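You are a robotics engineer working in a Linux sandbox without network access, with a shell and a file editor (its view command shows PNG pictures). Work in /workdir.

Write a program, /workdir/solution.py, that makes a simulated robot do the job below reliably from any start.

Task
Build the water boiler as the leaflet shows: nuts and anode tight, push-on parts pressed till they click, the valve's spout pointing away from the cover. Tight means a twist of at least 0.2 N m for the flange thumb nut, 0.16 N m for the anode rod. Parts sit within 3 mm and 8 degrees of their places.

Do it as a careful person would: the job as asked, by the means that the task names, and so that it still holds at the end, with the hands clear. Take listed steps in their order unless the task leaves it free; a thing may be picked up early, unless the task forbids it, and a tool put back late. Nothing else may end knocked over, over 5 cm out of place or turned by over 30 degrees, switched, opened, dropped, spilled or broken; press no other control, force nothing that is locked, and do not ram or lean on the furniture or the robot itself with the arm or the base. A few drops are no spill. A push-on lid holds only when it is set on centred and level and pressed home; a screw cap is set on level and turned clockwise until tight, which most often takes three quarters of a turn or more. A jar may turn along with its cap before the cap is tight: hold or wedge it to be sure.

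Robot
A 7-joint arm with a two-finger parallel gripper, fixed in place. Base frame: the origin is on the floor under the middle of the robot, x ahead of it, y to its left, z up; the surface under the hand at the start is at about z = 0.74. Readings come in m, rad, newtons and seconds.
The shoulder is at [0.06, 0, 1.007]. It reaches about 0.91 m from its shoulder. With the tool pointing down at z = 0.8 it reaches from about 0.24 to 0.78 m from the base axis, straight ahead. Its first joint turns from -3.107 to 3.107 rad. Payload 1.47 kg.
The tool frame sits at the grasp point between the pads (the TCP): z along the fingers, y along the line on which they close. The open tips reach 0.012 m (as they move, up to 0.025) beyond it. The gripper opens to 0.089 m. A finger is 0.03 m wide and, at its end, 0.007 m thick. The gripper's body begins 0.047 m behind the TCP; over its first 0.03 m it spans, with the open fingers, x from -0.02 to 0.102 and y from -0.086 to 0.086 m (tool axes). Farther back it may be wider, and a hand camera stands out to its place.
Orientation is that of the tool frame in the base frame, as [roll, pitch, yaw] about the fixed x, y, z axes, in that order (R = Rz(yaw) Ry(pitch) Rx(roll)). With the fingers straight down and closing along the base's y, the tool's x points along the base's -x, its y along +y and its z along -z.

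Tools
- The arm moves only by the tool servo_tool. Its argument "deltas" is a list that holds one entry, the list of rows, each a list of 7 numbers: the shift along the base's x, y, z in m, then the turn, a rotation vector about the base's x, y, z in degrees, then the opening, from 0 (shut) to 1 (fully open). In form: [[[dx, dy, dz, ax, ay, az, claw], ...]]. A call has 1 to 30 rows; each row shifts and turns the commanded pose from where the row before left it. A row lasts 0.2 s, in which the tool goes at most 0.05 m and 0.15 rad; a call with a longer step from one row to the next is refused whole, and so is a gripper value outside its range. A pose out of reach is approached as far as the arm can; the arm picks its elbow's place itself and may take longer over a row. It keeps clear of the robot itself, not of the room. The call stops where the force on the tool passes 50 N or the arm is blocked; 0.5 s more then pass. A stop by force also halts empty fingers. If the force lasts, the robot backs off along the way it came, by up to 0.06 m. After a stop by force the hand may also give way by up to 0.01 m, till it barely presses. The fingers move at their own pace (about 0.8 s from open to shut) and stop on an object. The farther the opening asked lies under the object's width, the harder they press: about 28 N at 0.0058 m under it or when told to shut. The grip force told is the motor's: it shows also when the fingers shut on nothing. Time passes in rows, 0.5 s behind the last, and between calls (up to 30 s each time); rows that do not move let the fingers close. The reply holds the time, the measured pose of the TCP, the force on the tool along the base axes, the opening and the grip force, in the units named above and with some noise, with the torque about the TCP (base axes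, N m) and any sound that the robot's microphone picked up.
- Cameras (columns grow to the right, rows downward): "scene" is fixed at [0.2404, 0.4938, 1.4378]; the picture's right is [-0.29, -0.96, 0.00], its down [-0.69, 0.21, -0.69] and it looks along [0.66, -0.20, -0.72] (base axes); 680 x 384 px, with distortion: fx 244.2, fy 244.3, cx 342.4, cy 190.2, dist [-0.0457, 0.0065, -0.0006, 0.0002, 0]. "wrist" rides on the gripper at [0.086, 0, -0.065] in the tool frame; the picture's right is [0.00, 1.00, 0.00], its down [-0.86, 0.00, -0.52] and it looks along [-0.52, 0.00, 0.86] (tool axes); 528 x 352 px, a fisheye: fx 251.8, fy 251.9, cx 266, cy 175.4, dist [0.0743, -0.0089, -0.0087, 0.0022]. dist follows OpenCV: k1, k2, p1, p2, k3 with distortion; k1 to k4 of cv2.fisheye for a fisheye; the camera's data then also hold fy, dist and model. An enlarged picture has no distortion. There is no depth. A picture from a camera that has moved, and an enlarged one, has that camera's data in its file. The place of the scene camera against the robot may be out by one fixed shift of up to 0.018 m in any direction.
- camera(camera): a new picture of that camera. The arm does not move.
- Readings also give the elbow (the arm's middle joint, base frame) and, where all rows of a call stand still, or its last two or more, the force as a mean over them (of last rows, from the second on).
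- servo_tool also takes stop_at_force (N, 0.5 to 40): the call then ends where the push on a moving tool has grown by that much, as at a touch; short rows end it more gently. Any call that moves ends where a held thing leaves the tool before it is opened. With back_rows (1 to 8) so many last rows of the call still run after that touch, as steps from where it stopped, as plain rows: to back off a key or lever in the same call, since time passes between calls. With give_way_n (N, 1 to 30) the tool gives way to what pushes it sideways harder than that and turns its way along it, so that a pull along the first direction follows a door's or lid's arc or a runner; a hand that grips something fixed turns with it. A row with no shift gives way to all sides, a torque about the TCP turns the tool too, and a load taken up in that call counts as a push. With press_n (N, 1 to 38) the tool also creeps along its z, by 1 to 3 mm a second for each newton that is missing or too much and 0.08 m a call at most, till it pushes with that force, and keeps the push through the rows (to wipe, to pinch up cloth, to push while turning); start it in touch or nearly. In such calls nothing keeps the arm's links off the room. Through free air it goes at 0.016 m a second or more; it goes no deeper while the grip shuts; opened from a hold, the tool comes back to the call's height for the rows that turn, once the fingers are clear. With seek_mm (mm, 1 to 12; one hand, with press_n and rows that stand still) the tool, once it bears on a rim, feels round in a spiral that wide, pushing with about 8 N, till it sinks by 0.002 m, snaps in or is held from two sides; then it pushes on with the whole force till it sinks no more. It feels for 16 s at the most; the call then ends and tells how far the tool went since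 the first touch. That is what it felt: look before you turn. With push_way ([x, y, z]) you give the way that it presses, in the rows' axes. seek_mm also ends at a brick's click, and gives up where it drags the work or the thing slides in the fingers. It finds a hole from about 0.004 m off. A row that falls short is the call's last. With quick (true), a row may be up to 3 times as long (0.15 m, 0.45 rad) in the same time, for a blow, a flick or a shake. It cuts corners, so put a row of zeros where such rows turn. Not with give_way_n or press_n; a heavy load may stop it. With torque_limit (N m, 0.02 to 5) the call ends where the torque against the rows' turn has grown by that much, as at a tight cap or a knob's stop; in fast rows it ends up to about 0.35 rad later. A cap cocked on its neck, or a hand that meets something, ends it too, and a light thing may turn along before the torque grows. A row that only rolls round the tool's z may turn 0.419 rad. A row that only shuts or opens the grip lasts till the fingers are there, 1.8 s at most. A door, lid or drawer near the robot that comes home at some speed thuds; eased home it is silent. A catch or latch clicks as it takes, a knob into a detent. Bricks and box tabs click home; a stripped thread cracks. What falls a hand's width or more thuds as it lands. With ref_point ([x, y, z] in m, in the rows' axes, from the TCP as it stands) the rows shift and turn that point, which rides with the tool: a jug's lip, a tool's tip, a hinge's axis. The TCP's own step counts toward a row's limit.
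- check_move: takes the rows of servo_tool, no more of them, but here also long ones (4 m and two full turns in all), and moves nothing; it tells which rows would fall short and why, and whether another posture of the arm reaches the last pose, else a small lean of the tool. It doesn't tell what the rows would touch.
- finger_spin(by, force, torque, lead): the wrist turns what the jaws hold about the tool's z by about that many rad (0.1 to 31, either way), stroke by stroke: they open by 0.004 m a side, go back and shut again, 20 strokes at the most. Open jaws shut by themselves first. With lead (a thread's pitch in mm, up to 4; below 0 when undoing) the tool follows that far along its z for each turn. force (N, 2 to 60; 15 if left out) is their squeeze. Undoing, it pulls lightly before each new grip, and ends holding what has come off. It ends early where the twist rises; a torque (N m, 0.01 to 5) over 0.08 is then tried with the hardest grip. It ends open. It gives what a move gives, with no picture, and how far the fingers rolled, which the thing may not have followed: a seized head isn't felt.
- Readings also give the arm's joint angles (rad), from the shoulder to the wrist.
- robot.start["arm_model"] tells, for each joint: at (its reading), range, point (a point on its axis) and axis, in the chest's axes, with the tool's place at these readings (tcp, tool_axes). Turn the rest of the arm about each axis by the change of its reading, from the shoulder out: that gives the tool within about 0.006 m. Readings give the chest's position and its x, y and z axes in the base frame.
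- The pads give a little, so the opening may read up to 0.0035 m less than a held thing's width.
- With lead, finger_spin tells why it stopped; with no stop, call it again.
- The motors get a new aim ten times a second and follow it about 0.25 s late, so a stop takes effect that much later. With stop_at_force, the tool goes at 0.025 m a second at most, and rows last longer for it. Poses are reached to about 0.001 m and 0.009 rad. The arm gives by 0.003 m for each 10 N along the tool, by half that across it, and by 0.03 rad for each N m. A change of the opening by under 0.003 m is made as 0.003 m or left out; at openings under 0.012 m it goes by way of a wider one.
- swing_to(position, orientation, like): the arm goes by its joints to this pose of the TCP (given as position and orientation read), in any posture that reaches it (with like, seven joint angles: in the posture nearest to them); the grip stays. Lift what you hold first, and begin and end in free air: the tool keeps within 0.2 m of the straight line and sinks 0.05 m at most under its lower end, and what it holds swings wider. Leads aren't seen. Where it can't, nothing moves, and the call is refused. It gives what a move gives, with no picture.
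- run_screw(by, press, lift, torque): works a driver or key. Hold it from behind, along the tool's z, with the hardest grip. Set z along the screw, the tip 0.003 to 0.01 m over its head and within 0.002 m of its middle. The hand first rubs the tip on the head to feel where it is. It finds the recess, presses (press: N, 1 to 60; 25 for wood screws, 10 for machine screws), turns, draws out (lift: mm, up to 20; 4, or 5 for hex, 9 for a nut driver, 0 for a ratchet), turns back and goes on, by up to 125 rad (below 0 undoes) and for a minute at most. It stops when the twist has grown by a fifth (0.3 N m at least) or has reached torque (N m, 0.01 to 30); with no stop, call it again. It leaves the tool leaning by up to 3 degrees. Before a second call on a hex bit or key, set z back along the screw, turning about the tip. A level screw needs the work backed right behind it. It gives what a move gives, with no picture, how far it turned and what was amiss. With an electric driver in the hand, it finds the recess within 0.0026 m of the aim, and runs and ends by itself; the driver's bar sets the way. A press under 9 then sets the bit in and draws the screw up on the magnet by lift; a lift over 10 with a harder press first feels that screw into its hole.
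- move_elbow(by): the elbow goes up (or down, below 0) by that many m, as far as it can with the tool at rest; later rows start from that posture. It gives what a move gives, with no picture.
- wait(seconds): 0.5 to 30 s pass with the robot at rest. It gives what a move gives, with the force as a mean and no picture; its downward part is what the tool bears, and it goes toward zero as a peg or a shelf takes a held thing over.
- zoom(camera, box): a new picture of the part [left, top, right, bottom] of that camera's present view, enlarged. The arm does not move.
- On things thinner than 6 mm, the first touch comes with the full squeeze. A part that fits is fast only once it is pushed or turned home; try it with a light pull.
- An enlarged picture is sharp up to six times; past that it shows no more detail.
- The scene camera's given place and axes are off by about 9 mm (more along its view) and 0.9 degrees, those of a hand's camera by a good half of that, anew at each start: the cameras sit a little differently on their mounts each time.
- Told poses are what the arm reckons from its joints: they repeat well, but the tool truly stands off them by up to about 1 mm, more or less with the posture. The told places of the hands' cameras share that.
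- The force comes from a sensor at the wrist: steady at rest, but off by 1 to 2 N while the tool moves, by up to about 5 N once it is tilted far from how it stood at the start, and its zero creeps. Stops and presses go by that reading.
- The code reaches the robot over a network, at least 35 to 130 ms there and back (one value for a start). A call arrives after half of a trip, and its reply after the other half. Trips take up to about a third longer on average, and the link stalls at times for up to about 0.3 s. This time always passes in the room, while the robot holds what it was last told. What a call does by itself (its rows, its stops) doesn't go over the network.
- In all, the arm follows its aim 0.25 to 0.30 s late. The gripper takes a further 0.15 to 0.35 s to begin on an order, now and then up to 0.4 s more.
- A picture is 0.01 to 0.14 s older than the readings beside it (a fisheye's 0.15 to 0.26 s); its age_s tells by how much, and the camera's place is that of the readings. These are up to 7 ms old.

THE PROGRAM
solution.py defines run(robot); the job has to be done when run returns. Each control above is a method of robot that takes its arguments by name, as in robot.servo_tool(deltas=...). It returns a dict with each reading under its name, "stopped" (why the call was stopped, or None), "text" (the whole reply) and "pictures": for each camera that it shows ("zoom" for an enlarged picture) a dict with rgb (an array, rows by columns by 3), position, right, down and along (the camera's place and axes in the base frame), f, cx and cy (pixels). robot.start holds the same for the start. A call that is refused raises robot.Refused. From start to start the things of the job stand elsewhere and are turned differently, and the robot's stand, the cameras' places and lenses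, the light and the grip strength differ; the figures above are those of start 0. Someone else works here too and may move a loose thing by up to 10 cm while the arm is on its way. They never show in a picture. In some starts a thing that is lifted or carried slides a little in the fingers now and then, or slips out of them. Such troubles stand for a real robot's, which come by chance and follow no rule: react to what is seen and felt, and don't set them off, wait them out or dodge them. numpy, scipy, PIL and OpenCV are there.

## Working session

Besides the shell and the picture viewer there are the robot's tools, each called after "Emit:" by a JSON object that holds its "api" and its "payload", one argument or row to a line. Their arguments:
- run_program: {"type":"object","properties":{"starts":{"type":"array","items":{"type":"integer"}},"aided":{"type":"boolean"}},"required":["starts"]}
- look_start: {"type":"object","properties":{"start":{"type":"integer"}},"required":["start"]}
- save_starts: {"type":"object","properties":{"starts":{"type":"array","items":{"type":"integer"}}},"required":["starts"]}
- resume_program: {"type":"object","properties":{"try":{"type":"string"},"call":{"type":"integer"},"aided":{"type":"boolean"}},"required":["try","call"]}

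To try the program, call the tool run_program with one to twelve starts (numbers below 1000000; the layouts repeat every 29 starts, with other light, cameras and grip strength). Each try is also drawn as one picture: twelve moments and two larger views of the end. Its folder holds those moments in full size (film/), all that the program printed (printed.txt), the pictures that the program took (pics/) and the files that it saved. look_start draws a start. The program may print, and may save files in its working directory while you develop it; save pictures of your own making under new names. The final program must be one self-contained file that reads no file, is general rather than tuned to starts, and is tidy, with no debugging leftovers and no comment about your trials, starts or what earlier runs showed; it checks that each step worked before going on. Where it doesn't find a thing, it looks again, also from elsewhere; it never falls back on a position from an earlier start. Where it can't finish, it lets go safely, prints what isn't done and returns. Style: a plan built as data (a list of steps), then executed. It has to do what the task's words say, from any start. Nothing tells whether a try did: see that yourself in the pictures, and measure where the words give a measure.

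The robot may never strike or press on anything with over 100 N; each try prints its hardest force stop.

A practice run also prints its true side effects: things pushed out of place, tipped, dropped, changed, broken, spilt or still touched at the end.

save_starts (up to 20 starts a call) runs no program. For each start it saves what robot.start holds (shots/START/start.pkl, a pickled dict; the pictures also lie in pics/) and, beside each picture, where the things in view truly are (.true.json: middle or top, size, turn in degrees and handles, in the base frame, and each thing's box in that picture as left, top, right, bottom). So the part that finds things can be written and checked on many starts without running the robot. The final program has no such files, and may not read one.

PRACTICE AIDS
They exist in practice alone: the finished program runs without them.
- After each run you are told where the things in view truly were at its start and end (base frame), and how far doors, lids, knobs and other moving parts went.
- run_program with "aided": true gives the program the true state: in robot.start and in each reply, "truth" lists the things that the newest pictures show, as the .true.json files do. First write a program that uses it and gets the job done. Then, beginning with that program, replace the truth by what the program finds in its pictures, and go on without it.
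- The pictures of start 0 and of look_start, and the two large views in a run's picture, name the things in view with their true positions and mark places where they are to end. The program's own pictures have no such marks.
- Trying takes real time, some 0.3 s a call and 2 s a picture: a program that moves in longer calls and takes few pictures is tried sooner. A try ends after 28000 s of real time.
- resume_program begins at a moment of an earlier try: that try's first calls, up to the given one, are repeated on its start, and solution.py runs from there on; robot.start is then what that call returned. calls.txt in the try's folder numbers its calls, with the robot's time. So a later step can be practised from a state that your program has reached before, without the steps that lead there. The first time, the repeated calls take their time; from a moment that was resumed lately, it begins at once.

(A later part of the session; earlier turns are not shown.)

```bash
cd /workdir && python3 - <<'E'
p='src/65_scene.py'; s=open(p).read()
a=s.index("    def search(self"); b=s.index("    def refresh(self")
s=s[:a]+'''    def offers(self, view, floors, thing, count):
        """Poses at which the pictures show a lost thing, each with its trust, the likeliest first."""
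        guesses = [guess for rest in RESTS[thing.kind] for floor, area in floors
                   for guess in view.guesses(thing.kind, rest, floor, area, count)]
        slack, best = 3 + min(thing.shape.reach / MM / 20, 7), max([0] + [score for score, _ in guesses])
        fits = [measure(view.pictures, thing, pose, self.solids(), slack) for score, pose in guesses if score > 0.45 * best]
        return sorted(fits, key=lambda fit: 0.2 * is_toppled(thing.kind, fit[0]) - fit[1])

    def search(self, pictures, high=False):
        """Looks for the lost things in pictures taken from above; the surest finds are booked first."""
        view, floors, offers = TopView(pictures), self.floors(high), {}
        for shape, pose in self.solids():
            view.explain(shape, pose)
        for choosy, kind in itertools.product((True, False), STOCK):
            lost = [thing for thing in self.of_kind(kind) if not thing.trust]
            key = kind, len(self.solids())
            if lost and key not in offers:
                offers[key] = self.offers(view, floors if kind in PARTS else floors[:1], lost[0], len(lost) + 2)
            for pose, trust in offers.get(key, []):
                doubtful = SHAPES[kind].reach < 0.08 and (trust < SURE or is_toppled(kind, pose))
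                if lost and trust > FAIR and not (choosy and doubtful) and not self.is_taken(lost[0], pose):
                    lost.sort(key=lambda t: 1 if t.pose is None else norm(t.pose[:3, 3] - pose[:3, 3]))
                    thing = lost.pop(0)
                    thing.pose, thing.trust = pose, trust
                    view.explain(thing.shape, pose)

'''+s[b:]
s=s.replace('''SURE, FAIR = 0.7, 0.48

''','''PARTS = set(STOCK) - {"tank", "leaflet", "rack", "stand"}
PEGS = {"anode", "thermostat", "lamp"}
SURE, FAIR = 0.7, 0.48


def is_toppled(kind, pose):
    return kind not in PEGS | {"valve"} and tilt(pose) > 20 * DEG

''')
open(p,'w').write(s)
p='src/70_plan.py'; s=open(p).read()
s=s.replace('PEGS = {"anode", "thermostat", "lamp"}\n','')
open(p,'w').write(s)
E
cat > src/75_pilot.py <<'E'
# ---------------------------------------------------------------- moving about and looking

TILE_BOX, TILE_LEAN = [146, 0, 386, 240], 18.5 * DEG
SURVEY = [(0.38, (-50, -14, 22, 58, 94)), (0.6, (100, 75, 50, 25, 0, -25, -50)), (0.76, (-40, -14, 12, 38, 64, 90))]
CALIBRATION_VIEWS = [(-140, 0, 0.24), (-50, 0, 0.22), (0, 25, 0.27), (50, 0, 0.22), (140, 0, 0.24)]


class Pilot:
    """Takes the hand and what it holds from place to place, clear of the scene, and looks round."""

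    def __init__(self, robot):
        self.arm = Arm(robot)
        self.scene = Scene(self.arm.kinematics.shoulder)
        self.held = self.grip = None

    def on_table(self, radius, angle):
        return np.r_[self.scene.shoulder[:2], TABLE_Z] + radius * level(angle)

    def polar(self, point):
        way = point[:2] - self.scene.shoulder[:2]
        return norm(way), heading(way)

    def route(self, goal, joints, bulge, relief):
        """Poses on the way to the goal and their cost. A held part is kept low, so that it cannot fall far."""
        arm, hand = self.arm, hand_at(max(self.arm.width, self.arm.opening))
        cargo = apply(self.grip, self.held.shape.skin) if self.held else hand.tips
        body, stride = np.vstack([hand.fingers[::5], hand.rest, cargo]), 0.02 if self.held else 0.035
        rough = np.array([apply(arm.kinematics.forward(q)[0], body[::40]) for q in np.linspace(arm.joints, joints, 9)])
        shares = np.linspace(0, 1, 2 + int(norm(np.diff(rough, axis=0)).sum(0).max() / stride))
        poses, heights = [], []
        for share in shares:
            between = arm.joints + share * (joints - arm.joints)
            pose = arm.kinematics.forward(between)[0] if share else arm.aim
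            aside = bulge * np.sin(np.pi * share) * level(self.polar(pose[:3, 3])[1])
            poses.append(shift(*aside) @ pose)
            points = np.vstack([apply(pose, body), arm.kinematics.forearm(between)]) + aside
            lift = max((0.014 if self.held else 0.025) - relief.room(points, 20).min(), TABLE_Z + 0.045 - points[:, 2].min())
            heights.append(pose[2, 3] + (lift if self.held and 0 < share < 1 else max(lift, 0)))
        apart = np.abs(np.subtract.outer(*[np.arange(len(shares))] * 2))
        heights = (np.array(heights) - np.maximum(apart - 1, 0) * 1.2 * stride).max(1)
        poses = [shift(z=height - pose[2, 3]) @ pose for pose, height in zip(poses, heights)]
        stretch = np.array([norm(apply(pose, [0, 0, -0.247]) - self.scene.shoulder) for pose in poses])
        return poses, heights.mean() + 0.3 * abs(bulge) + 5 * max(stretch.max() - 0.72, 0)

    def travel(self, goal):
        """Goes straight up as far as needed, over what is in the way, and straight down to the goal."""
        arm, joints, relief = self.arm, self.arm.kinematics.solve(goal), self.scene.relief(self.held)
        if joints is None:
            raise Trouble("a pose is out of reach")
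        poses, cost = min((self.route(goal, joints, bulge, relief) for bulge in (0, -0.1, 0.1, -0.2)), key=lambda route: route[1])
        if cost > 1.45:
            raise Trouble("no free way was found")
        for leg in ([poses[0]], poses[1:], [goal]):
            if len(leg) > 1 or norm(leg[0] - arm.aim).max() > MM:
                self.glide(*leg, step=0.03 if self.held else 0.045, rest=0)

    def glide(self, *poses, **options):
        """A move through free air, which has to end at its goal with the held part still there."""
        done = self.arm.move(*poses, **options)
        self.check_hold()
        if not done:
            raise Trouble(f"the arm did not get where it was going ({self.arm.stopped})")

    def rise(self, height):
        self.glide(shift(z=height) @ self.arm.aim, step=0.015)

    def check_hold(self):
        arm, thing = self.arm, self.held
        if thing and arm.reply["finger_force"] < (0.8 if thing.kind == "gasket" else 6):
            thing.pose = standing_at(*apply(arm.pose @ self.grip, thing.shape.middle)[:2]) @ resting(thing.kind, RESTS[thing.kind][0])
            thing.trust, self.held = 0.0, None
            raise Trouble(f"the {thing.kind} is not in the fingers")

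    def view_from_above(self, point, height=0.36, farthest=0.76, aside=(0, 0, 0)):
        """A picture of the table round a point, or None if the camera cannot get there."""
        arm, relief, (radius, angle) = self.arm, self.scene.relief(), self.polar(point)
        arm.opening = FULL_OPENING
        for outward, yaw in itertools.product((0, 0.07, -0.07, -0.15), (0, 60, -60, 120, -120)):
            eye = self.on_table(np.clip(radius, 0.3, farthest) + outward, angle) + height * UP + aside
            attitude = turn(*swing_onto(-UP, self.on_table(radius, angle) - eye)) @ hand_down(angle + yaw * DEG, TILE_LEAN)
            tool = shift(*eye) @ attitude @ shift(*-arm.mount[:3, 3])
            joints = arm.kinematics.solve(tool)
            if joints is not None and joints[1] > -0.8 and relief.room(apply(tool, hand_at(FULL_OPENING).rest), 20).min() > 0.02:
                self.travel(tool)
                if np.abs(joints - arm.joints).max() > 0.2:
                    arm.swing(tool, joints)
                arm.rows([STILL])
                return arm.enlarge(TILE_BOX)
        return None

    def sweep(self, turned=0.0, **options):
        """Pictures of all of the table that is in reach."""
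        points = [self.on_table(radius, angle * DEG + turned) for radius, angles in SURVEY for angle in angles]
        points = [p for p in points if self.scene.area[tuple(cell_of(ball(p, 0.1)).T)].any()]
        return [picture for picture in (self.view_from_above(p, 0.42, **options) for p in points) if picture]

    def calibrate(self, pictures):
        """Finds the tank roughly, looks at it from all sides and learns from that where the camera sits."""
        arm, scene, view = self.arm, self.scene, TopView(pictures)
        scene.set_table(table_outline(view))
        for thing in (scene.tank, *scene.of_kind("leaflet")):
            guesses = view.guesses(thing.kind, UPRIGHT, TABLE_Z, scene.area, 3)
            fits = [fit_shape([max(pictures, key=lambda p: p.sees(apply(pose, thing.shape.skin[::9])).sum())],
                              thing.shape, pose, (14, 14, 8, 0, 0, 4)) + (score,) for score, pose in guesses]
            if fits:
                thing.pose = max(fits, key=lambda fit: fit[1] * fit[2])[0]
                thing.pose[2, 3] = TABLE_Z
                view.explain(thing.shape, thing.pose)
        if scene.tank.pose is None:
            raise Trouble("the tank was not seen")
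        centre, relief, views = apply(scene.tank.pose, 0.11 * UP), scene.relief(), []
        for yaw, lean, far in CALIBRATION_VIEWS:
            tool = shift(*centre) @ hand_down(self.polar(centre)[1] + yaw * DEG, lean * DEG) @ shift(*-apply(arm.mount, [0, -0.2 * far, far]))
            if arm.kinematics.solve(tool) is not None and relief.room(apply(tool, hand_at(FULL_OPENING).rest), 30).min() > 0.02:
                self.travel(tool)
                arm.rows([STILL])
                views.append(arm.enlarge([116, 0, 416, 300]))
        mount, pose, trust = fit_mount(views, scene.tank.shape, scene.tank.pose, arm.told_mount) if len(views) > 2 else (None, None, 0)
        if trust < 0.55:
            raise Trouble("the tank could not be measured")
        arm.mount, scene.tank.pose, scene.tank.trust = mount, pose, trust

    def survey(self, turned=0.0):
        """Finds the table and all that stands on it."""
        pictures = self.sweep(turned, farthest=0.6)
        self.arm.tint = self.arm.tint + table_tint(pictures)
        for picture in pictures:
            picture.tint = np.float32(self.arm.tint)
        self.calibrate(pictures)
        for picture in pictures:
            picture.remount(self.arm.mount)
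        self.scene.set_table(table_outline(TopView(pictures)))
        self.scene.search(pictures)
        (element,), (stand,) = self.scene.of_kind("element"), self.scene.of_kind("stand")
        if element.trust and not stand.trust:
            stand.pose = standing_at(*element.pose[:2, 3], yaw=heading(element.pose[:3, 0]))

    def locate(self, thing):
        """Looks at a thing from above; if it has gone, looks round about and then all over the table."""
        scene = self.scene
        if thing.pose is not None:
            last = thing.middle
            ways = [level(self.polar(last)[1] + angle * DEG) for angle in (45, 135, 225, 315)]
            views = [(last, 0)] + [(last + 0.06 * way, 0.08 * way) for way in ways] + [(last + 0.22 * way, 0) for way in ways]
            for point, aside in views:
                picture = self.view_from_above(point, aside=aside)
                if picture:
                    scene.refresh(picture)
                    if not thing.trust:
                        scene.search([picture], high=True)
                if thing.trust:
                    return
        scene.search(self.sweep(12 * DEG), high=True)
        if not thing.trust:
            raise Trouble(f"the {thing.kind} was not found")


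E
cat > src/80_build.py <<'E'
# ---------------------------------------------------------------- building

ATTEMPTS = 7
SQUEEZE, GASKET_SQUEEZE = 0.008, 0.011
SQUEEZED_GASKET = Shape(tube("black", 21.5, 28.9, 0, 12, np.diag([1, 0.815, 1, 1])))


class Builder(Pilot):
    """Carries out the steps of the plan."""

    # ---- taking and setting down

    def take(self, thing, grasp):
        arm, scene = self.arm, self.scene
        arm.opening = grasp.opening
        self.travel(shift(z=0.06) @ thing.pose @ inverse(grasp.grip))
        arm.rows([STILL])
        picture = arm.look(ball(thing.middle, 1.1 * thing.shape.reach + 0.008))
        if picture.sees(thing.skin[::7], scene.solids(thing)).mean() > 0.4:
            seen, trust = measure([picture], thing, thing.pose, scene.solids(thing), 4)
            if trust < 0.4:
                thing.trust = 0.0
                raise Trouble(f"the {thing.kind} is no longer where it was")
            pads = apply(inverse(grasp.grip), 0.018 * UP)
            slide = (apply(seen, pads) - apply(thing.pose, pads)) * [1, 1, 0]
            thing.pose = shift(*slide) @ turn_about(apply(thing.pose, pads), turn_between(thing.pose, seen) * UP) @ thing.pose
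        tool = thing.pose @ inverse(grasp.grip)
        self.glide(shift(z=0.045) @ tool, rest=0)
        if not arm.move(tool, step=0.005, stop_at_force=7) and arm.pose[2, 3] - tool[2, 3] > 2 * MM:
            raise Trouble(f"the fingers met something on the way to the {thing.kind}")
        arm.fingers(grasp.width - (GASKET_SQUEEZE if thing.kind == "gasket" else SQUEEZE))
        arm.rows([STILL])
        if arm.reply["finger_force"] < 0.8 or (thing.kind != "gasket" and abs(arm.width + MM - grasp.width) > 3.5 * MM):
            arm.fingers(grasp.opening)
            raise Trouble(f"the fingers did not close on the {thing.kind} as they should")
        self.held, self.grip = thing, inverse(arm.pose) @ thing.pose
        self.grip[1, 3] = grasp.grip[1, 3]
        self.glide(shift(z=0.01) @ arm.aim, step=0.005, rest=0)

    def held_shape(self):
        return SQUEEZED_GASKET if self.held.kind == "gasket" and self.arm.width > 0.03 else self.held.shape

    def measure_grip(self, picture):
        """Sees how the part sits in the fingers; it may have slid or swung since it was taken."""
        shape, pose = self.held_shape(), picture.tool @ self.grip
        axes = turn(z=heading(picture.tool[:3, 1]) - np.pi / 2)
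        squeezed = turn(z=heading(self.grip[1, :3]) - np.pi / 2) if shape is SQUEEZED_GASKET else np.eye(4)
        pads = UP * apply(inverse(self.grip), 0.018 * UP)
        best = 0.0
        for play in ((1.5, 1, 2.5, 0.5, 3, 3), (4, 1, 7, 0.5, 9, 5)):
            seen, share = fit_shape([picture], shape, pose @ squeezed, play, axes, self.scene.solids(self.held), pads)
            if share > best + 0.05:
                self.grip, best = inverse(picture.tool) @ seen @ inverse(squeezed), share
            if best > 0.75:
                break

    def release(self):
        """Lets go without a load on the part, and lifts the hand off it."""
        arm, thing = self.arm, self.held
        self.unload()
        thing.pose, self.held = arm.pose @ self.grip, None
        arm.fingers(arm.opening + 0.009 + (GASKET_SQUEEZE if thing.kind == "gasket" else SQUEEZE))

    def unload(self):
        if self.arm.force[2] > 5:
            self.arm.rows([np.r_[0, 0, self.arm.force[2] * 0.3 * MM, 0, 0, 0], STILL])
        self.arm.lose_aim()

    def set_down(self, target):
        arm, thing = self.arm, self.held
        self.travel(shift(z=0.025) @ target @ inverse(self.grip))
        arm.rows([STILL])
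        self.measure_grip(arm.look(ball(apply(arm.pose @ self.grip, thing.shape.middle), thing.shape.reach + 0.008)))
        self.glide(shift(z=0.01) @ target @ inverse(self.grip), rest=0)
        arm.move(shift(z=-0.02) @ arm.aim, step=0.003, rest=0, free=False, stop_at_force=4)
        self.check_hold()
        self.release()
        thing.pose = target
        self.rise(0.05)

    def resting_places(self, thing):
        """Lists of poses on the table to which a thing might be moved, the most useful first."""
        spots, spins = self.scene.free_spots(thing), np.arange(0, 360, 30) * DEG
        if thing.kind not in PEGS:
            yield from ([standing_at(*spot, yaw=yaw) for yaw in spins] for spot in spots)
        lying = lying_frame(thing.pose).T @ pose_of(rotation=thing.pose[:3, :3]) if abs(thing.pose[2, 2]) < 0.7 else turn(y=np.pi / 2)
        lying = shift(*-apply(lying, thing.shape.middle)[:2], -apply(lying, thing.shape.skin)[:, 2].min()) @ lying
        for spot in spots:
            yield [standing_at(*spot, yaw=self.polar(spot)[1] + np.pi + yaw * DEG) @ lying for yaw in (0, 25, -25, 50, -50)]

    def restage(self, thing):
        """Moves a thing to a free spot where it is easier to take; returns False if it cannot be taken at all."""
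        relief = self.scene.relief(thing)
        for targets in self.resting_places(thing):
            grasp = GraspPlanner(self.arm, relief, thing, targets, (-50 * DEG, 60 * DEG)).best()
            if grasp:
                self.take(thing, grasp)
                self.set_down(grasp.target)
                return True
        return False

    def fetch(self, step, thing):
        """Takes the part in a way that it can be put in its place; returns its turn about its axis there."""
        scene, slant = self.scene, (-50 * DEG, 20 * DEG) if step.part in PEGS else (-20 * DEG, 20 * DEG)
        for _ in range(4):
            self.locate(thing)
            if thing.kind in EITHER_WAY_UP and thing.pose[:3, 2] @ (UP - level(self.polar(thing.middle)[1]) / 2) < 0:
                thing.pose = thing.pose @ turn_about(thing.shape.middle, (np.pi, 0, 0))
            targets = [scene.tank.pose @ step.pose(step.loose, 2 * np.pi * k / step.turns) for k in range(step.turns)]
            grasp = GraspPlanner(self.arm, scene.relief(thing), thing, targets, slant).best()
            if grasp:
                self.take(thing, grasp)
                return heading((inverse(scene.tank.pose) @ grasp.target)[:3, 0])
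            neighbours = [t for t in scene.things if t.trust and t.kind in PARTS and t is not thing]
            neighbours.sort(key=lambda t: t.shape.distance(t.pose, thing.skin).min())
            if not any(self.restage(t) for t in [thing, *neighbours[:2]]):
                break
        raise Trouble(f"no way was found to take the {step.part}")

    # ---- putting in place

    def sight(self, step):
        """Measures the held part and its place in one picture; returns the tank's pose as seen from here."""
        arm, tank, shape = self.arm, self.scene.tank, self.held_shape()
        mouth = step.pose(step.entry - 10)[:3, 3]
        arm.rows([STILL])
        self.check_hold()
        picture = arm.look(np.vstack([apply(arm.pose @ self.grip, ball(shape.middle, shape.reach + 0.004)), ball(apply(tank.pose, mouth), 0.04)]))
        self.measure_grip(picture)
        pose, share = fit_shape([picture], tank.shape, tank.pose, (2, 2, 1, 0.1, 0.1, 0.3), None, [(shape, picture.tool @ self.grip)], mouth)
        if share < 0.35:
            tank.trust = 0.0
            raise Trouble("the tank is no longer where it was")
        return pose

    def insert(self, step, yaw):
        """Lowers the held part into its place, feeling for the way where it catches."""
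        arm, tank = self.arm, self.scene.tank.pose

        def tool(height):
            return tank @ step.pose(height, yaw) @ inverse(self.grip)

        def foot():
            return (inverse(tank) @ arm.pose @ self.grip)[2, 3] / MM

        self.travel(tool(step.entry + 22))
        for _ in range(3):
            tank = self.sight(step)
            self.glide(tool(step.entry + 12), tool(step.entry + 4), step=0.01)
            for _ in range(3):
                arm.move(shift(z=(step.home - 4 - foot()) * MM) @ arm.aim, step=0.005, rest=0, free=False, stop_at_force=5)
                self.check_hold()
                caught = foot()
                if caught > step.loose + 2.5:
                    arm.rows([STILL] * 10, press_n=8, seek_mm=3, push_way=[0, 0, -1])
                    self.unload()
                    self.check_hold()
                if foot() < step.loose + 2.5:
                    return
                if caught - foot() < 1.5:
                    break
            self.rise((step.entry + 22 - foot()) * MM)
        raise Trouble(f"the {step.part} did not go into its place")

    def press(self):
        """Presses down with all the force that is allowed; returns whether it clicked."""
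        self.arm.rows([STILL] * 14, press_n=38, push_way=[0, 0, -1])
        self.unload()
        return "click" in self.arm.heard

    def come_over(self, thing, height, opening):
        """Brings the tool onto the axis of a part in its place, with the finger tips that high over the part's foot."""
        arm, relief = self.arm, self.scene.relief(thing)
        tips, outward = apply(thing.pose, height * UP), self.polar(thing.middle)[1]
        tools = [shift(*tips) @ hand_down(outward + yaw * DEG) @ shift(z=-tip_depth(opening)) for yaw in range(-150, 151, 15)]
        tools.sort(key=lambda tool: min(relief.crowding(tool, opening), 9) + 0.3 * norm(turn_between(arm.pose, tool)))
        tool = next((tool for tool in tools if arm.kinematics.solve(shift(z=0.04) @ tool) is not None), None)
        if tool is None:
            raise Trouble(f"the {thing.kind} is out of reach")
        self.rise(0.04)
        arm.fingers(opening)
        self.travel(shift(z=0.04) @ tool)
        return tool

    def screw(self, step, thing):
        arm, head = self.arm, thing.shape.solids[HANDLES.get(thing.kind, [0])[0]]
        tool = self.come_over(thing, head.low + 4 * MM, 2 * head.radius + 0.012)
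        arm.move(tool, step=0.005, stop_at_force=7)
        for _ in range(6):
            arm.call("finger_spin", by=31, lead=1.25, torque=step.torque)
            arm.lose_aim()
            arm.opening = arm.width
            if "rose to the torque" in (arm.stopped or ""):
                return
        raise Trouble(f"the {step.part} did not get tight")

    def inspect(self, step, thing):
        """Looks at the part from the lifted hand; returns its pose in the frame of its place."""
        arm, tank = self.arm, self.scene.tank
        picture = arm.look(ball(thing.middle, thing.shape.reach + 0.025))
        pivot = apply(inverse(tank.pose), thing.middle)
        near, _ = fit_shape([picture], tank.shape, tank.pose, (2, 2, 1, 0.1, 0.1, 0.3), None, [(thing.shape, thing.pose)], pivot)
        yaw = heading((inverse(tank.pose) @ thing.pose)[:3, 0])
        pose, share = fit_shape([picture], thing.shape, near @ step.pose(step.home, yaw), (0.5, 0.5, 5, 2, 2, 2), None, [(tank.shape, near)])
        return inverse(near @ step.pose(step.home)) @ pose, share

    def attempt(self, step, thing):
        arm = self.arm
        yaw = self.fetch(step, thing)
        arm.heard = ""
        self.insert(step, yaw)
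        clicked = step.fastening == "click" and tilt(arm.pose) > 155 * DEG and self.press()
        self.release()
        if step.fastening == "click" and not clicked:
            height, opening = PRESS_SPOTS.get(thing.kind, (2 * thing.shape.middle[2], 0.0))
            arm.move(shift(z=-0.005) @ self.come_over(thing, height, opening), step=0.005, free=False, stop_at_force=5)
            clicked = self.press()
        if step.fastening == "screw":
            self.screw(step, thing)
        self.rise(0.05)
        self.inspect(step, thing)
        self.scene.things.remove(thing)
        self.scene.tank.shape = self.scene.tank.shape.joined(thing.shape, step.pose(step.home, yaw))

    def build(self, step):
        things = self.scene.of_kind(step.part)
        thing = max(things, key=lambda t: t.trust)
        self.attempt(step, thing)


PRESS_SPOTS = {"thermostat": (0.105, 0.015), "cover": (0.078, 0.02), "blue collar": (0.011, 0.025), "red collar": (0.011, 0.025)}
E
cat > ex/plan.py <<'E'
exec(open('/workdir/dev.py').read())
import _all
SC=pickle.load(open('data/scenes.pkl','rb')); CAL=pickle.load(open('data/cal.pkl','rb'))
class FR: pass
def builder(s):
    r=FR(); r.start=pickle.load(open(f'shots/{s}/start.pkl','rb')); B=Builder(r); B.arm.mount=CAL[s][0]; c,th=SC[s]; B.scene.set_table(c)
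    for t,(k,p,q) in zip(B.scene.things,th): t.pose,t.trust=p,q
    e,st=B.scene.of_kind('element')[0],B.scene.of_kind('stand')[0]
    if not st.trust: st.pose=standing_at(*e.pose[:2,3],yaw=heading(e.pose[:3,0]))
    return B
def one(s):
    B=builder(s); out=[]; t0=time.time()
    B.locate=lambda t:None
    def take(t,g):
        a=t.pose@inverse(g.grip); b=g.target@inverse(g.grip); f=lambda a:round(np.arctan2(a[2,0],-a[2,2])/DEG)
        cur.append('%s%d/%d%s:%.1f'%('' if t.kind==st.part else t.kind+' ',f(a),f(b),'e' if abs(g.grip[1,2])>.5 else 'r' if abs(a[2,1])>.1 else '',g.cost)); B.last=t
    def set_down(p): B.last.pose=p
    B.take=take; B.set_down=set_down
    for st in PLAN:
        cur=[]; t=max(B.scene.of_kind(st.part),key=lambda t:t.trust); t1=time.time()
        try: B.fetch(st,t)
        except Trouble as e: cur.append('FAIL')
        if len(cur)>1 or cur[0]=='FAIL' or float(cur[0].split(':')[1])>3 or time.time()-t1>5: out.append(f"{st.part}[{' > '.join(cur)}]{round(time.time()-t1)}s")
        B.scene.things.remove(t); B.scene.tank.shape=B.scene.tank.shape.joined(t.shape,st.pose(st.home))
    print(s,' '.join(out),'| total',round(time.time()-t0),flush=True)
if __name__=='__main__':
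    cv2.setNumThreads(1)
    import multiprocessing as mp
    mp.get_context('fork').Pool(2).map(one,[int(a) for a in sys.argv[1:]] or ALL,1)
E
python3 ex/scn.py | grep -v '\[\]'; timeout 400 python3 ex/plan.py 0 27
```

```text
 7 76 77 77 74 72  0 76 83 79 74 69 78 76 89 89 82 82 82 77 59 75 74 67 55 [('nut', 7)] 15
10 86 74 81 88 72 80 80 86 85 79 74 89 93 92 85 85 91 88 86 86 87 86 75 73 [('anode', 3)] 13
18 83 92 67 90 61  0 75 61 71 57 61 67 83 71 59 70 74 66 62 62 79 78 75 66 [('bush', 3), ('bush', 4)] 16
23 81 86 73 62 73  0 71 84 74 72 77 75 85 71 81 65 89 71 67 65 75 72 71 67 [('bush', 3), ('nut', 3)] 14
0 gasket[10/10:3.6]0s anode[50/-29r:3.5]0s thermostat[lamp -10/-10:1.5 > cover 20/20:2.3 > cover 0/0:0.8 > cover 0/0:0.8 > FAIL]20s lamp[50/-38:6.0]0s valve[-40/50:4.2 > 0/0:0.6]1s | total 35
27 gasket[10/10:3.1 > 0/0:1.1 > 0/0:1.1 > 0/0:1.1 > FAIL]5s nut[-20/-20:7.2]1s anode[lamp 0/0:0.9 > lamp 0/0:0.6 > lamp 0/0:0.6 > lamp 0/0:0.6 > FAIL]5s thermostat[lamp 0/0:0.6 > lamp 0/0:0.6 > lamp 0/0:0.6 > lamp 0/0:0.6 > FAIL]16s lamp[0/0:0.6 > 0/0:0.6 > 0/0:0.6 > 0/0:0.6 > FAIL]1s blue collar[20/20:3.8]1s valve[-40/50r:4.4 > 0/0:0.6]1s | total 40
```

```bash
cd /workdir && python3 - <<'E'
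p='src/70_plan.py'; s=open(p).read()
s=s.replace("(-10, -8, -6, -3, 0, 2, 3.5, 5, 6.5, 8, 11, 14)","(*np.arange(-10.5, 8), 9, 11, 14)")
s=s.replace('''        for k in [k for k in np.argsort(costs) if good[k]][:12]:
''','''        good = [k for k in np.argsort(costs) if good[k]]
        columns = [[k for k in good if PAD_SPOTS[k, 0] == x] for x in set(PAD_SPOTS[good, 0])]
        for k in sorted((k for column in columns for k in column[:7:3]), key=costs.__getitem__):
''')
open(p,'w').write(s)
E
cat > ex/why.py <<'E'
src=open('/workdir/ex/plan.py').read(); exec(src[:src.index('def one')])
import collections
s=int(sys.argv[1]); kind=sys.argv[2]; B=builder(s)
for st in PLAN:
    t=max(B.scene.of_kind(st.part),key=lambda t:t.trust)
    if st.part==kind: break
    B.scene.things.remove(t); B.scene.tank.shape=B.scene.tank.shape.joined(t.shape,st.pose(st.home))
rel=B.scene.relief(t); print('r',B.polar(t.middle),'head',wrap(heading(t.pose[:3,2])-B.polar(t.middle)[1])/DEG,'tilt',tilt(t.pose)/DEG,t.middle, [(o.kind,round(o.shape.distance(o.pose,t.skin).min(),3)) for o in B.scene.things if o is not t and o.shape.distance(o.pose,t.skin).min()<.08])
for name,targets,sl in(('direct',[B.scene.tank.pose@st.pose(st.loose,2*np.pi*k/st.turns) for k in range(st.turns)],(-50*DEG,20*DEG)),('stage',next(B.resting_places(t)),(-50*DEG,60*DEG))):
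    G=GraspPlanner(B.arm,rel,t,targets,sl); C=collections.Counter()
    for c,att,w,b in sorted(G.attitudes(),key=lambda o:o[0]):
        tag='end' if abs(att[:3,1]@t.pose[:3,2])>.5 else 'side'; gs=list(G.grips(att,w,b)); r=0
        for gc,g in gs:
            tool=t.pose@inverse(g); k=1
            if np.isfinite(rel.crowding(tool,w+.008)):
                k=2
                if np.isfinite(G.strain(tool,.92)):
                    k=3
                    if G.spares_part(g,w,w+.008):
                        k=4
                        if any(np.isfinite(rel.crowding(T@inverse(g),w+.009)) for T in targets):
                            k=5
                            if any(np.isfinite(G.cost_at(T,g,w+.009,.94)) for T in targets): k=6
            r=max(r,k)
        C[tag,['nogrip','crowd','reach','part','crowd2','reach2','ok'][r]]+=1
    print(name,dict(C))
E
python3 ex/why.py 0 thermostat; python3 ex/why.py 27 thermostat;  python3 ex/why.py 27 anode;  python3 ex/why.py 27 lamp
```

```text
r (np.float64(0.5903562080438897), np.float64(-0.006420691586304479)) head -105.17190790949864 tilt 90.35151091962433 [ 0.6503 -0.0039  0.7588] [('tank', np.float64(0.03)), ('leaflet', np.float64(0.071))]
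direct {('side', 'crowd'): 21}
stage {('side', 'crowd'): 154, ('side', 'ok'): 5, ('side', 'reach2'): 1, ('end', 'crowd'): 16, ('end', 'part'): 4, ('end', 'reach'): 4, ('side', 'reach'): 6, ('side', 'part'): 2}
r (np.float64(0.2953015770590002), np.float64(-0.25939758617918957)) head 115.55461043818094 tilt 89.96538781843189 [ 0.3456 -0.0757  0.7579] [('tank', np.float64(0.038))]
direct {('side', 'crowd'): 19, ('side', 'reach'): 2}
stage {('side', 'crowd'): 149, ('side', 'reach'): 18, ('end', 'reach'): 11, ('end', 'crowd'): 13, ('side', 'part'): 1}
r (np.float64(0.5982715388721316), np.float64(-0.4016080072075881)) head -30.115558660130485 tilt 82.8220757508917 [ 0.6109 -0.2339  0.7539] [('rack', np.float64(0.002))]
direct {('side', 'nogrip'): 21}
stage {('side', 'nogrip'): 131, ('side', 'crowd'): 37, ('end', 'crowd'): 17, ('end', 'part'): 6, ('end', 'reach'): 1}
r (np.float64(0.44649690957494265), np.float64(-0.4472372971462497)) head 42.785579732439594 tilt 90.19911952719579 [ 0.4628 -0.1931  0.7486] [('tank', np.float64(0.079)), ('rack', np.float64(0.03))]
direct {('side', 'crowd'): 7, ('side', 'nogrip'): 14}
stage {('side', 'ok'): 17, ('side', 'crowd'): 54, ('side', 'reach'): 5, ('end', 'crowd'): 48, ('side', 'nogrip'): 92}
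```

```bash
cd /workdir && python3 - <<'E'
p='src/70_plan.py'; s=open(p).read()
s=s.replace("radius = 0.7 * (","radius = 0.9 * (")
s=s.replace("thing, tips = self.thing, hand_at(width).tips","thing, tips = self.thing, np.vstack([hand_at(width).tips, hand_at(width + 0.008).tips])")
s=s.replace('''        good = (firmness > 1.5) & (thing.shape.distance(thing.pose, tips).min(1) > -0.6 * MM)
''','''        shut, wide = thing.shape.distance(thing.pose, tips).reshape(len(tips), 2, -1).min(2).T
        good = (firmness > 1.5) & (shut > -0.6 * MM) & (wide > 1.8 * MM)
''')
s=s.replace("spare_roll=0.3)","spare_roll=0.06)").replace("@ tool, low, 0.3)","@ tool, low, 0.06)")
s=s.replace("2 * max(0.9 - low[3], low[3] - 2.7, 0)","2 * max(0.9 - low[3], low[3] - 2.7, abs(low[6]) - 2.6, 0)")
s=s.replace('LAMP_HOLDER, 110, 105','LAMP_HOLDER, 110, 108')
open(p,'w').write(s)
p='src/20_parts.py'; s=open(p).read()
s=s.replace("np.linspace(-16, 16, 5)","np.linspace(-16, 16, 9)")
open(p,'w').write(s)
E
python3 ex/why.py 27 thermostat;  python3 ex/why.py 27 anode; timeout 550 python3 ex/plan.py
```

```text
r (np.float64(0.2953015770590002), np.float64(-0.25939758617918957)) head 115.55461043818094 tilt 89.96538781843189 [ 0.3456 -0.0757  0.7579] [('tank', np.float64(0.038))]
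direct {('side', 'crowd'): 13, ('side', 'reach'): 2, ('side', 'nogrip'): 6}
stage {('side', 'crowd'): 111, ('side', 'reach'): 19, ('end', 'ok'): 4, ('end', 'crowd'): 12, ('end', 'reach'): 8, ('side', 'ok'): 2, ('side', 'nogrip'): 36}
r (np.float64(0.5982715388721316), np.float64(-0.4016080072075881)) head -30.115558660130485 tilt 82.8220757508917 [ 0.6109 -0.2339  0.7539] [('rack', np.float64(0.002))]
direct {('side', 'nogrip'): 21}
stage {('side', 'nogrip'): 168, ('end', 'crowd'): 17, ('end', 'part'): 1, ('end', 'ok'): 5, ('end', 'reach'): 1}
7 gasket[0/0:3.2]1s bush[20/20e:3.1 > 0/0:0.7 > 0/0:0.7 > 0/0:0.7 > FAIL]2s nut[0/0:0.7 > 0/0:0.6 > 0/0:0.6 > 0/0:0.6 > FAIL]1s anode[-20/-20e:3.8 > 0/0:0.7 > 0/0:0.6 > 0/0:0.6 > FAIL]2s thermostat[50/-40:8.3]0s lamp[50/-38:5.0]0s valve[60/-32:5.0 > 0/0:0.6]2s | total 25
0 gasket[0/0:3.2]1s anode[50/-29:3.7]0s thermostat[0/0e:1.9 > 0/0:0.6 > 0/0:0.6 > 0/0:0.6 > FAIL]2s lamp[40/-48:5.0]0s valve[-30/60r:4.3 > 0/0:0.6]2s | total 26
10 gasket[0/0:3.2]1s bush[-20/-20:3.1]2s anode[50/-32:3.5]0s thermostat[0/0r:2.6 > 0/0:0.6 > 0/0:0.6 > 0/0:0.6 > FAIL]2s lamp[40/-49:6.3]0s valve[-10/-10:1.5 > 0/0r:0.8 > 0/0r:0.8 > 0/0r:0.8 > FAIL]7s | total 30
1 gasket[0/0:3.5]1s bush[40/40:8.4 > 0/0:1.1]6s nut[20/20:3.5]2s anode[-10/-10e:4.0 > 60/-23:3.8]2s thermostat[40/-50r:9.2]0s lamp[0/0:0.8 > 0/0:0.6 > 0/0:0.6 > 0/0:0.6 > FAIL]1s valve[-40/51r:4.8 > 0/0:0.7]2s | total 26
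21 nut[lamp 0/0r:1.4 > lamp 0/0:0.6 > lamp 0/0:0.6 > lamp 0/0:0.6 > FAIL]47s anode[40/-43r:6.4]0s thermostat[10/10:1.4 > 50/-40:3.9]1s lamp[0/0:0.6 > 0/0:0.6 > 0/0:0.6 > 0/0:0.6 > FAIL]1s valve[-40/53r:4.8 > 0/0:0.6]2s | total 68
4 gasket[0/0:3.2]1s bush[20/20:3.7]2s nut[anode 0/0:0.7 > 0/0:0.9]5s anode[30/-43r:5.8]1s thermostat[10/10:1.4 > 40/-49:4.1]1s lamp[40/-49r:10.6]0s valve[50/-42r:4.5 > 0/0:0.7]2s | total 28
8 anode[50/-32:3.9]0s thermostat[40/-50:3.5]0s lamp[0/0:0.9 > 40/-46r:9.7]0s valve[50/-40r:4.5 > 0/0:0.7]2s | total 25
13 gasket[0/0:5.9]1s anode[50/-34:4.3]0s thermostat[0/0r:2.5 > 0/0:0.6 > 0/0:0.6 > 0/0:0.6 > FAIL]2s lamp[0/0:0.7 > 0/0:0.6 > 0/0:0.6 > 0/0:0.6 > FAIL]1s valve[0/0r:0.8 > 0/0r:0.8 > 0/0r:0.8 > 0/0r:0.8 > FAIL]7s | total 31
18 anode[-10/-10r:1.8 > 0/0:0.6 > 0/0:0.6 > 0/0:0.6 > FAIL]1s thermostat[0/0:0.9 > 0/0:0.6 > 0/0:0.6 > 0/0:0.6 > FAIL]1s lamp[blue collar 0/0:1.7 > pipe cap 0/0:0.7 > valve 50/-42r:5.4 > pipe cap 0/0:0.6 > FAIL]15s | total 38
19 gasket[0/0:3.2]1s anode[0/0:0.7 > 0/0:0.7 > 0/0:0.7 > 0/0:0.7 > FAIL]1s thermostat[0/0e:1.9 > 40/-50r:6.9]1s lamp[50/-40:6.3]0s blue collar[20/20:3.4]1s valve[-40/51r:5.0 > 0/0:0.6]2s | total 25
22 gasket[0/0:3.2]1s bush[50/50:7.3 > 0/0:1.1]6s nut[-20/-20:3.1]3s anode[0/0r:1.5 > 0/0:0.7 > 0/0:0.7 > 0/0:0.7 > FAIL]1s thermostat[10/10r:2.2 > 40/-50r:7.4]2s lamp[0/0e:1.7 > 40/-50:5.6]1s valve[-30/60r:4.6 > 0/0:0.6]2s | total 30
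23 gasket[20/20:6.0]1s bush[30/30:5.3 > 0/0:1.1]5s anode[0/0:0.9 > 60/-23:3.8]1s thermostat[0/0e:1.9 > 60/-28:3.9]1s lamp[0/0:1.5 > 0/0:0.6 > 0/0:0.6 > 0/0:0.6 > FAIL]1s blue collar[30/30:5.2 > 0/0:1.2]4s valve[-10/-10:1.3 > 0/0r:0.8 > 0/0r:0.8 > 0/0r:0.8 > FAIL]5s | total 31
25 gasket[0/0:3.2]1s bush[30/30:4.0 > 0/0:1.1]5s nut[0/0:3.4]1s anode[40/-43r:8.1]0s thermostat[50/-42r:4.6]0s lamp[10/10e:2.4 > 0/0:0.6 > 0/0:0.6 > 0/0:0.6 > FAIL]1s valve[60/-30:4.3 > 0/0:0.7]2s | total 26
27 gasket[10/10:5.9]1s nut[-20/-20:5.5]2s anode[-20/-20e:4.4 > 40/-43r:5.0]1s thermostat[0/0e:2.6 > 40/-50:4.1]2s lamp[0/0:0.9 > 0/0:0.6 > 0/0:0.6 > 0/0:0.6 > FAIL]1s blue collar[20/20:3.4]1s valve[-30/60r:4.5 > 0/0:0.6]2s | total 23
28 gasket[0/0:3.2]1s bush[0/0:4.8]1s anode[-10/-10r:2.0 > 0/0:0.7 > 0/0:0.7 > 0/0:0.7 > FAIL]2s thermostat[0/0r:1.1 > 0/0:0.6 > 0/0:0.6 > 0/0:0.6 > FAIL]1s lamp[0/0e:1.9 > 50/-39:5.1]1s valve[50/-42r:5.0 > 0/0:0.7]2s | total 25
24 gasket[-30/-30:4.6 > 0/0:3.2]5s bush[-20/-20:6.9]2s anode[-10/-10e:3.7 > 40/-43:4.2]2s thermostat[40/-49:3.9]0s lamp[0/0e:2.9 > 50/-39:5.2]1s knob[valve -40/50r:4.4 > valve 0/0:0.6 > valve 0/0:0.6 > valve 0/0:0.6 > FAIL]72s | total 97
```

```bash
cd /workdir && python3 ex/why.py 18 lamp; python3 ex/why.py 24 knob; rm -f v/a.png; python3 - <<'E'
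src=open('/workdir/ex/plan.py').read(); exec(src[:src.index('def one')])
ims=[]
for s,k in((21,'nut'),(18,'lamp'),(24,'knob')):
    B=builder(s); D,P,T=tiles(s)
    for t in B.scene.of_kind(k):
        nb=[(o.kind,round(float(o.shape.distance(o.pose,t.skin).min()),3)) for o in B.scene.things if o is not t and o.shape.distance(o.pose,t.skin).min()<.06]; print(s,k,t.middle,B.polar(t.middle),nb)
        if s==21 and len(nb)<2: continue
        p=min(P,key=lambda p:norm(p.eye[:2]-t.middle[:2])); u=p.project(t.middle); im=p.rgb[...,::-1].copy(); cv2.circle(im,tuple(map(int,u)),28,(0,0,255)); ims.append(cv2.getRectSubPix(im,(400,400),tuple(map(float,u))))
mont(ims,'v/a.png',4)
E
```

```text
r (np.float64(0.4501812234615217), np.float64(-0.3385219712337215)) head -80.77029855036376 tilt 87.88555472484485 [ 0.4847 -0.1497  0.7487] [('tank', np.float64(0.061)), ('rack', np.float64(0.02))]
direct {('side', 'crowd'): 9, ('side', 'nogrip'): 12}
stage {('side', 'crowd'): 66, ('side', 'nogrip'): 102, ('end', 'nogrip'): 20, ('end', 'crowd'): 28}
r (np.float64(0.23209161622083338), np.float64(0.16071620891618424)) head -9.208360470240166 tilt 0.00011459665254114654 [0.289  0.0371 0.7494] [('tank', np.float64(0.033))]
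direct {('side', 'crowd'): 232, ('side', 'reach'): 56}
stage {('side', 'crowd'): 353, ('side', 'reach'): 79}
21 nut [0.5666 0.1229 0.7467] (np.float64(0.521288148002257), np.float64(0.2376028667256521)) [('nut', 0.059)]
21 nut [0.3519 0.2343 0.7465] (np.float64(0.37415239268966033), np.float64(0.6758936684858854)) [('tank', 0.038), ('anode', 0.047)]
21 nut [0.4833 0.1425 0.7473] (np.float64(0.4465832589151649), np.float64(0.3242021221653925)) [('tank', 0.034), ('nut', 0.059)]
21 nut [0.7979 0.2086 0.747 ] (np.float64(0.7667495011635169), np.float64(0.27528992322562074)) [('rack', 0.046)]
18 lamp [ 0.4847 -0.1497  0.7487] (np.float64(0.4501812234615217), np.float64(-0.3385219712337215)) [('rack', 0.02)]
24 knob [0.289  0.0371 0.7494] (np.float64(0.23209161622083338), np.float64(0.16071620891618424)) [('tank', 0.033)]
```

View /workdir/v/a.png

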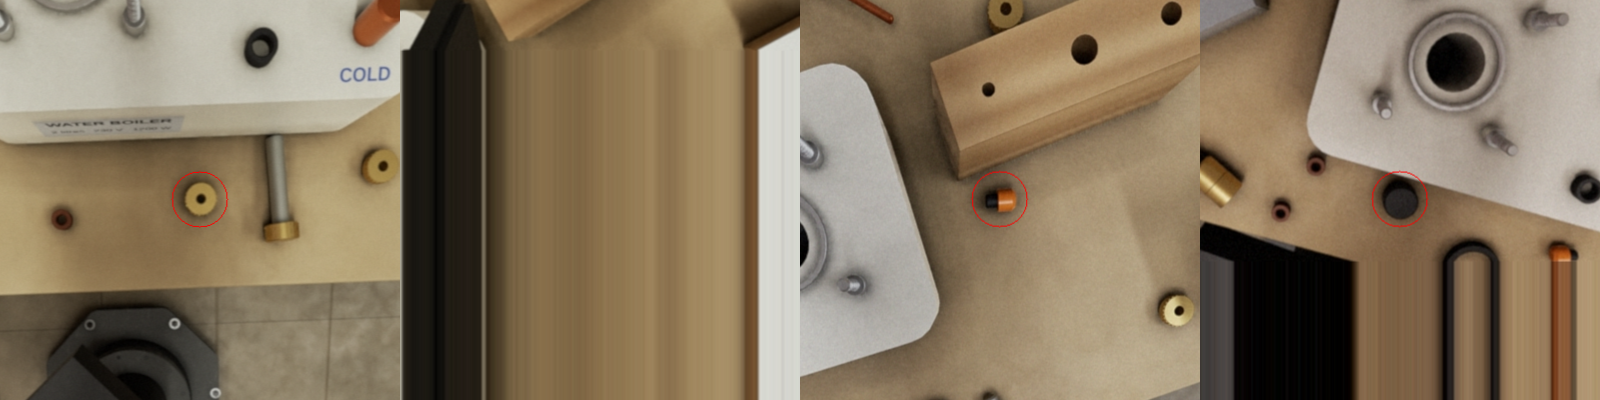

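```bash
cd /workdir && python3 - <<'E'
exec(open('/workdir/dev.py').read())
K=Kinematics(pickle.load(open('shots/0/start.pkl','rb')))
for z in(.77,.92):
  for lean in(-40,-20,0,20,40,50,60):
    print(z,lean,end=': ')
    for r in(.18,.2,.23,.27,.35,.45,.55,.65,.72,.78,.85):
        q=K.solve(shift(.06+r,0,z)@hand_down(0,lean*DEG)); print(r,'-' if q is None else '(%.1f %.1f %.1f)'%(q[1],q[3],q[5]),end=' ')
    print()
E
```

```text
0.77 -40: 0.18 (0.1 2.7 1.1) 0.2 (0.1 2.6 1.1) 0.23 (0.2 2.5 1.1) 0.27 (0.3 2.3 1.2) 0.35 (0.5 2.0 1.3) 0.45 (0.8 1.5 1.5) 0.55 - 0.65 - 0.72 - 0.78 - 0.85 - 
0.77 -20: 0.18 (-0.3 3.0 0.8) 0.2 (-0.2 2.9 0.8) 0.23 (-0.1 2.8 0.8) 0.27 (0.0 2.7 0.8) 0.35 (0.2 2.4 0.9) 0.45 (0.5 2.0 1.0) 0.55 (0.8 1.4 1.3) 0.65 - 0.72 - 0.78 - 0.85 - 
0.77 0: 0.18 - 0.2 - 0.23 (-0.4 3.1 0.4) 0.27 (-0.2 3.0 0.4) 0.35 (0.0 2.7 0.4) 0.45 (0.3 2.3 0.5) 0.55 (0.5 1.9 0.7) 0.65 (0.8 1.4 0.9) 0.72 (1.2 0.6 1.3) 0.78 - 0.85 - 
0.77 20: 0.18 - 0.2 - 0.23 - 0.27 - 0.35 - 0.45 - 0.55 - 0.65 (0.7 1.8 0.3) 0.72 (0.9 1.4 0.5) 0.78 (1.1 0.9 0.7) 0.85 - 
0.77 40: 0.18 - 0.2 - 0.23 - 0.27 - 0.35 - 0.45 - 0.55 - 0.65 - 0.72 - 0.78 - 0.85 (1.4 0.7 0.3) 
0.77 50: 0.18 - 0.2 - 0.23 - 0.27 - 0.35 - 0.45 - 0.55 - 0.65 - 0.72 - 0.78 - 0.85 - 
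0.77 60: 0.18 - 0.2 - 0.23 - 0.27 - 0.35 - 0.45 - 0.55 - 0.65 - 0.72 - 0.78 - 0.85 - 
0.92 -40: 0.18 (-0.3 2.5 1.6) 0.2 (-0.2 2.5 1.6) 0.23 (-0.1 2.4 1.6) 0.27 (-0.0 2.2 1.6) 0.35 (0.2 1.9 1.7) 0.45 (0.6 1.4 1.9) 0.55 - 0.65 - 0.72 - 0.78 - 0.85 - 
0.92 -20: 0.18 (-0.7 2.7 1.4) 0.2 (-0.6 2.7 1.4) 0.23 (-0.5 2.6 1.4) 0.27 (-0.3 2.5 1.3) 0.35 (-0.1 2.2 1.3) 0.45 (0.3 1.8 1.4) 0.55 (0.6 1.3 1.6) 0.65 - 0.72 - 0.78 - 0.85 - 
0.92 0: 0.18 (-1.2 3.0 1.3) 0.2 (-1.0 2.9 1.3) 0.23 (-0.9 2.9 1.2) 0.27 (-0.7 2.8 1.1) 0.35 (-0.3 2.5 1.0) 0.45 (-0.0 2.2 1.0) 0.55 (0.3 1.8 1.0) 0.65 (0.7 1.2 1.2) 0.72 - 0.78 - 0.85 - 
0.92 20: 0.18 - 0.2 - 0.23 - 0.27 (-1.1 3.1 0.8) 0.35 (-0.6 2.8 0.6) 0.45 (-0.2 2.5 0.5) 0.55 (0.1 2.2 0.5) 0.65 (0.4 1.7 0.6) 0.72 (0.7 1.4 0.8) 0.78 (1.0 0.8 1.0) 0.85 - 
0.92 40: 0.18 - 0.2 - 0.23 - 0.27 - 0.35 - 0.45 - 0.55 - 0.65 - 0.72 - 0.78 (0.7 1.4 0.3) 0.85 (1.1 0.8 0.5) 
0.92 50: 0.18 - 0.2 - 0.23 - 0.27 - 0.35 - 0.45 - 0.55 - 0.65 - 0.72 - 0.78 - 0.85 - 
0.92 60: 0.18 - 0.2 - 0.23 - 0.27 - 0.35 - 0.45 - 0.55 - 0.65 - 0.72 - 0.78 - 0.85 - 
```

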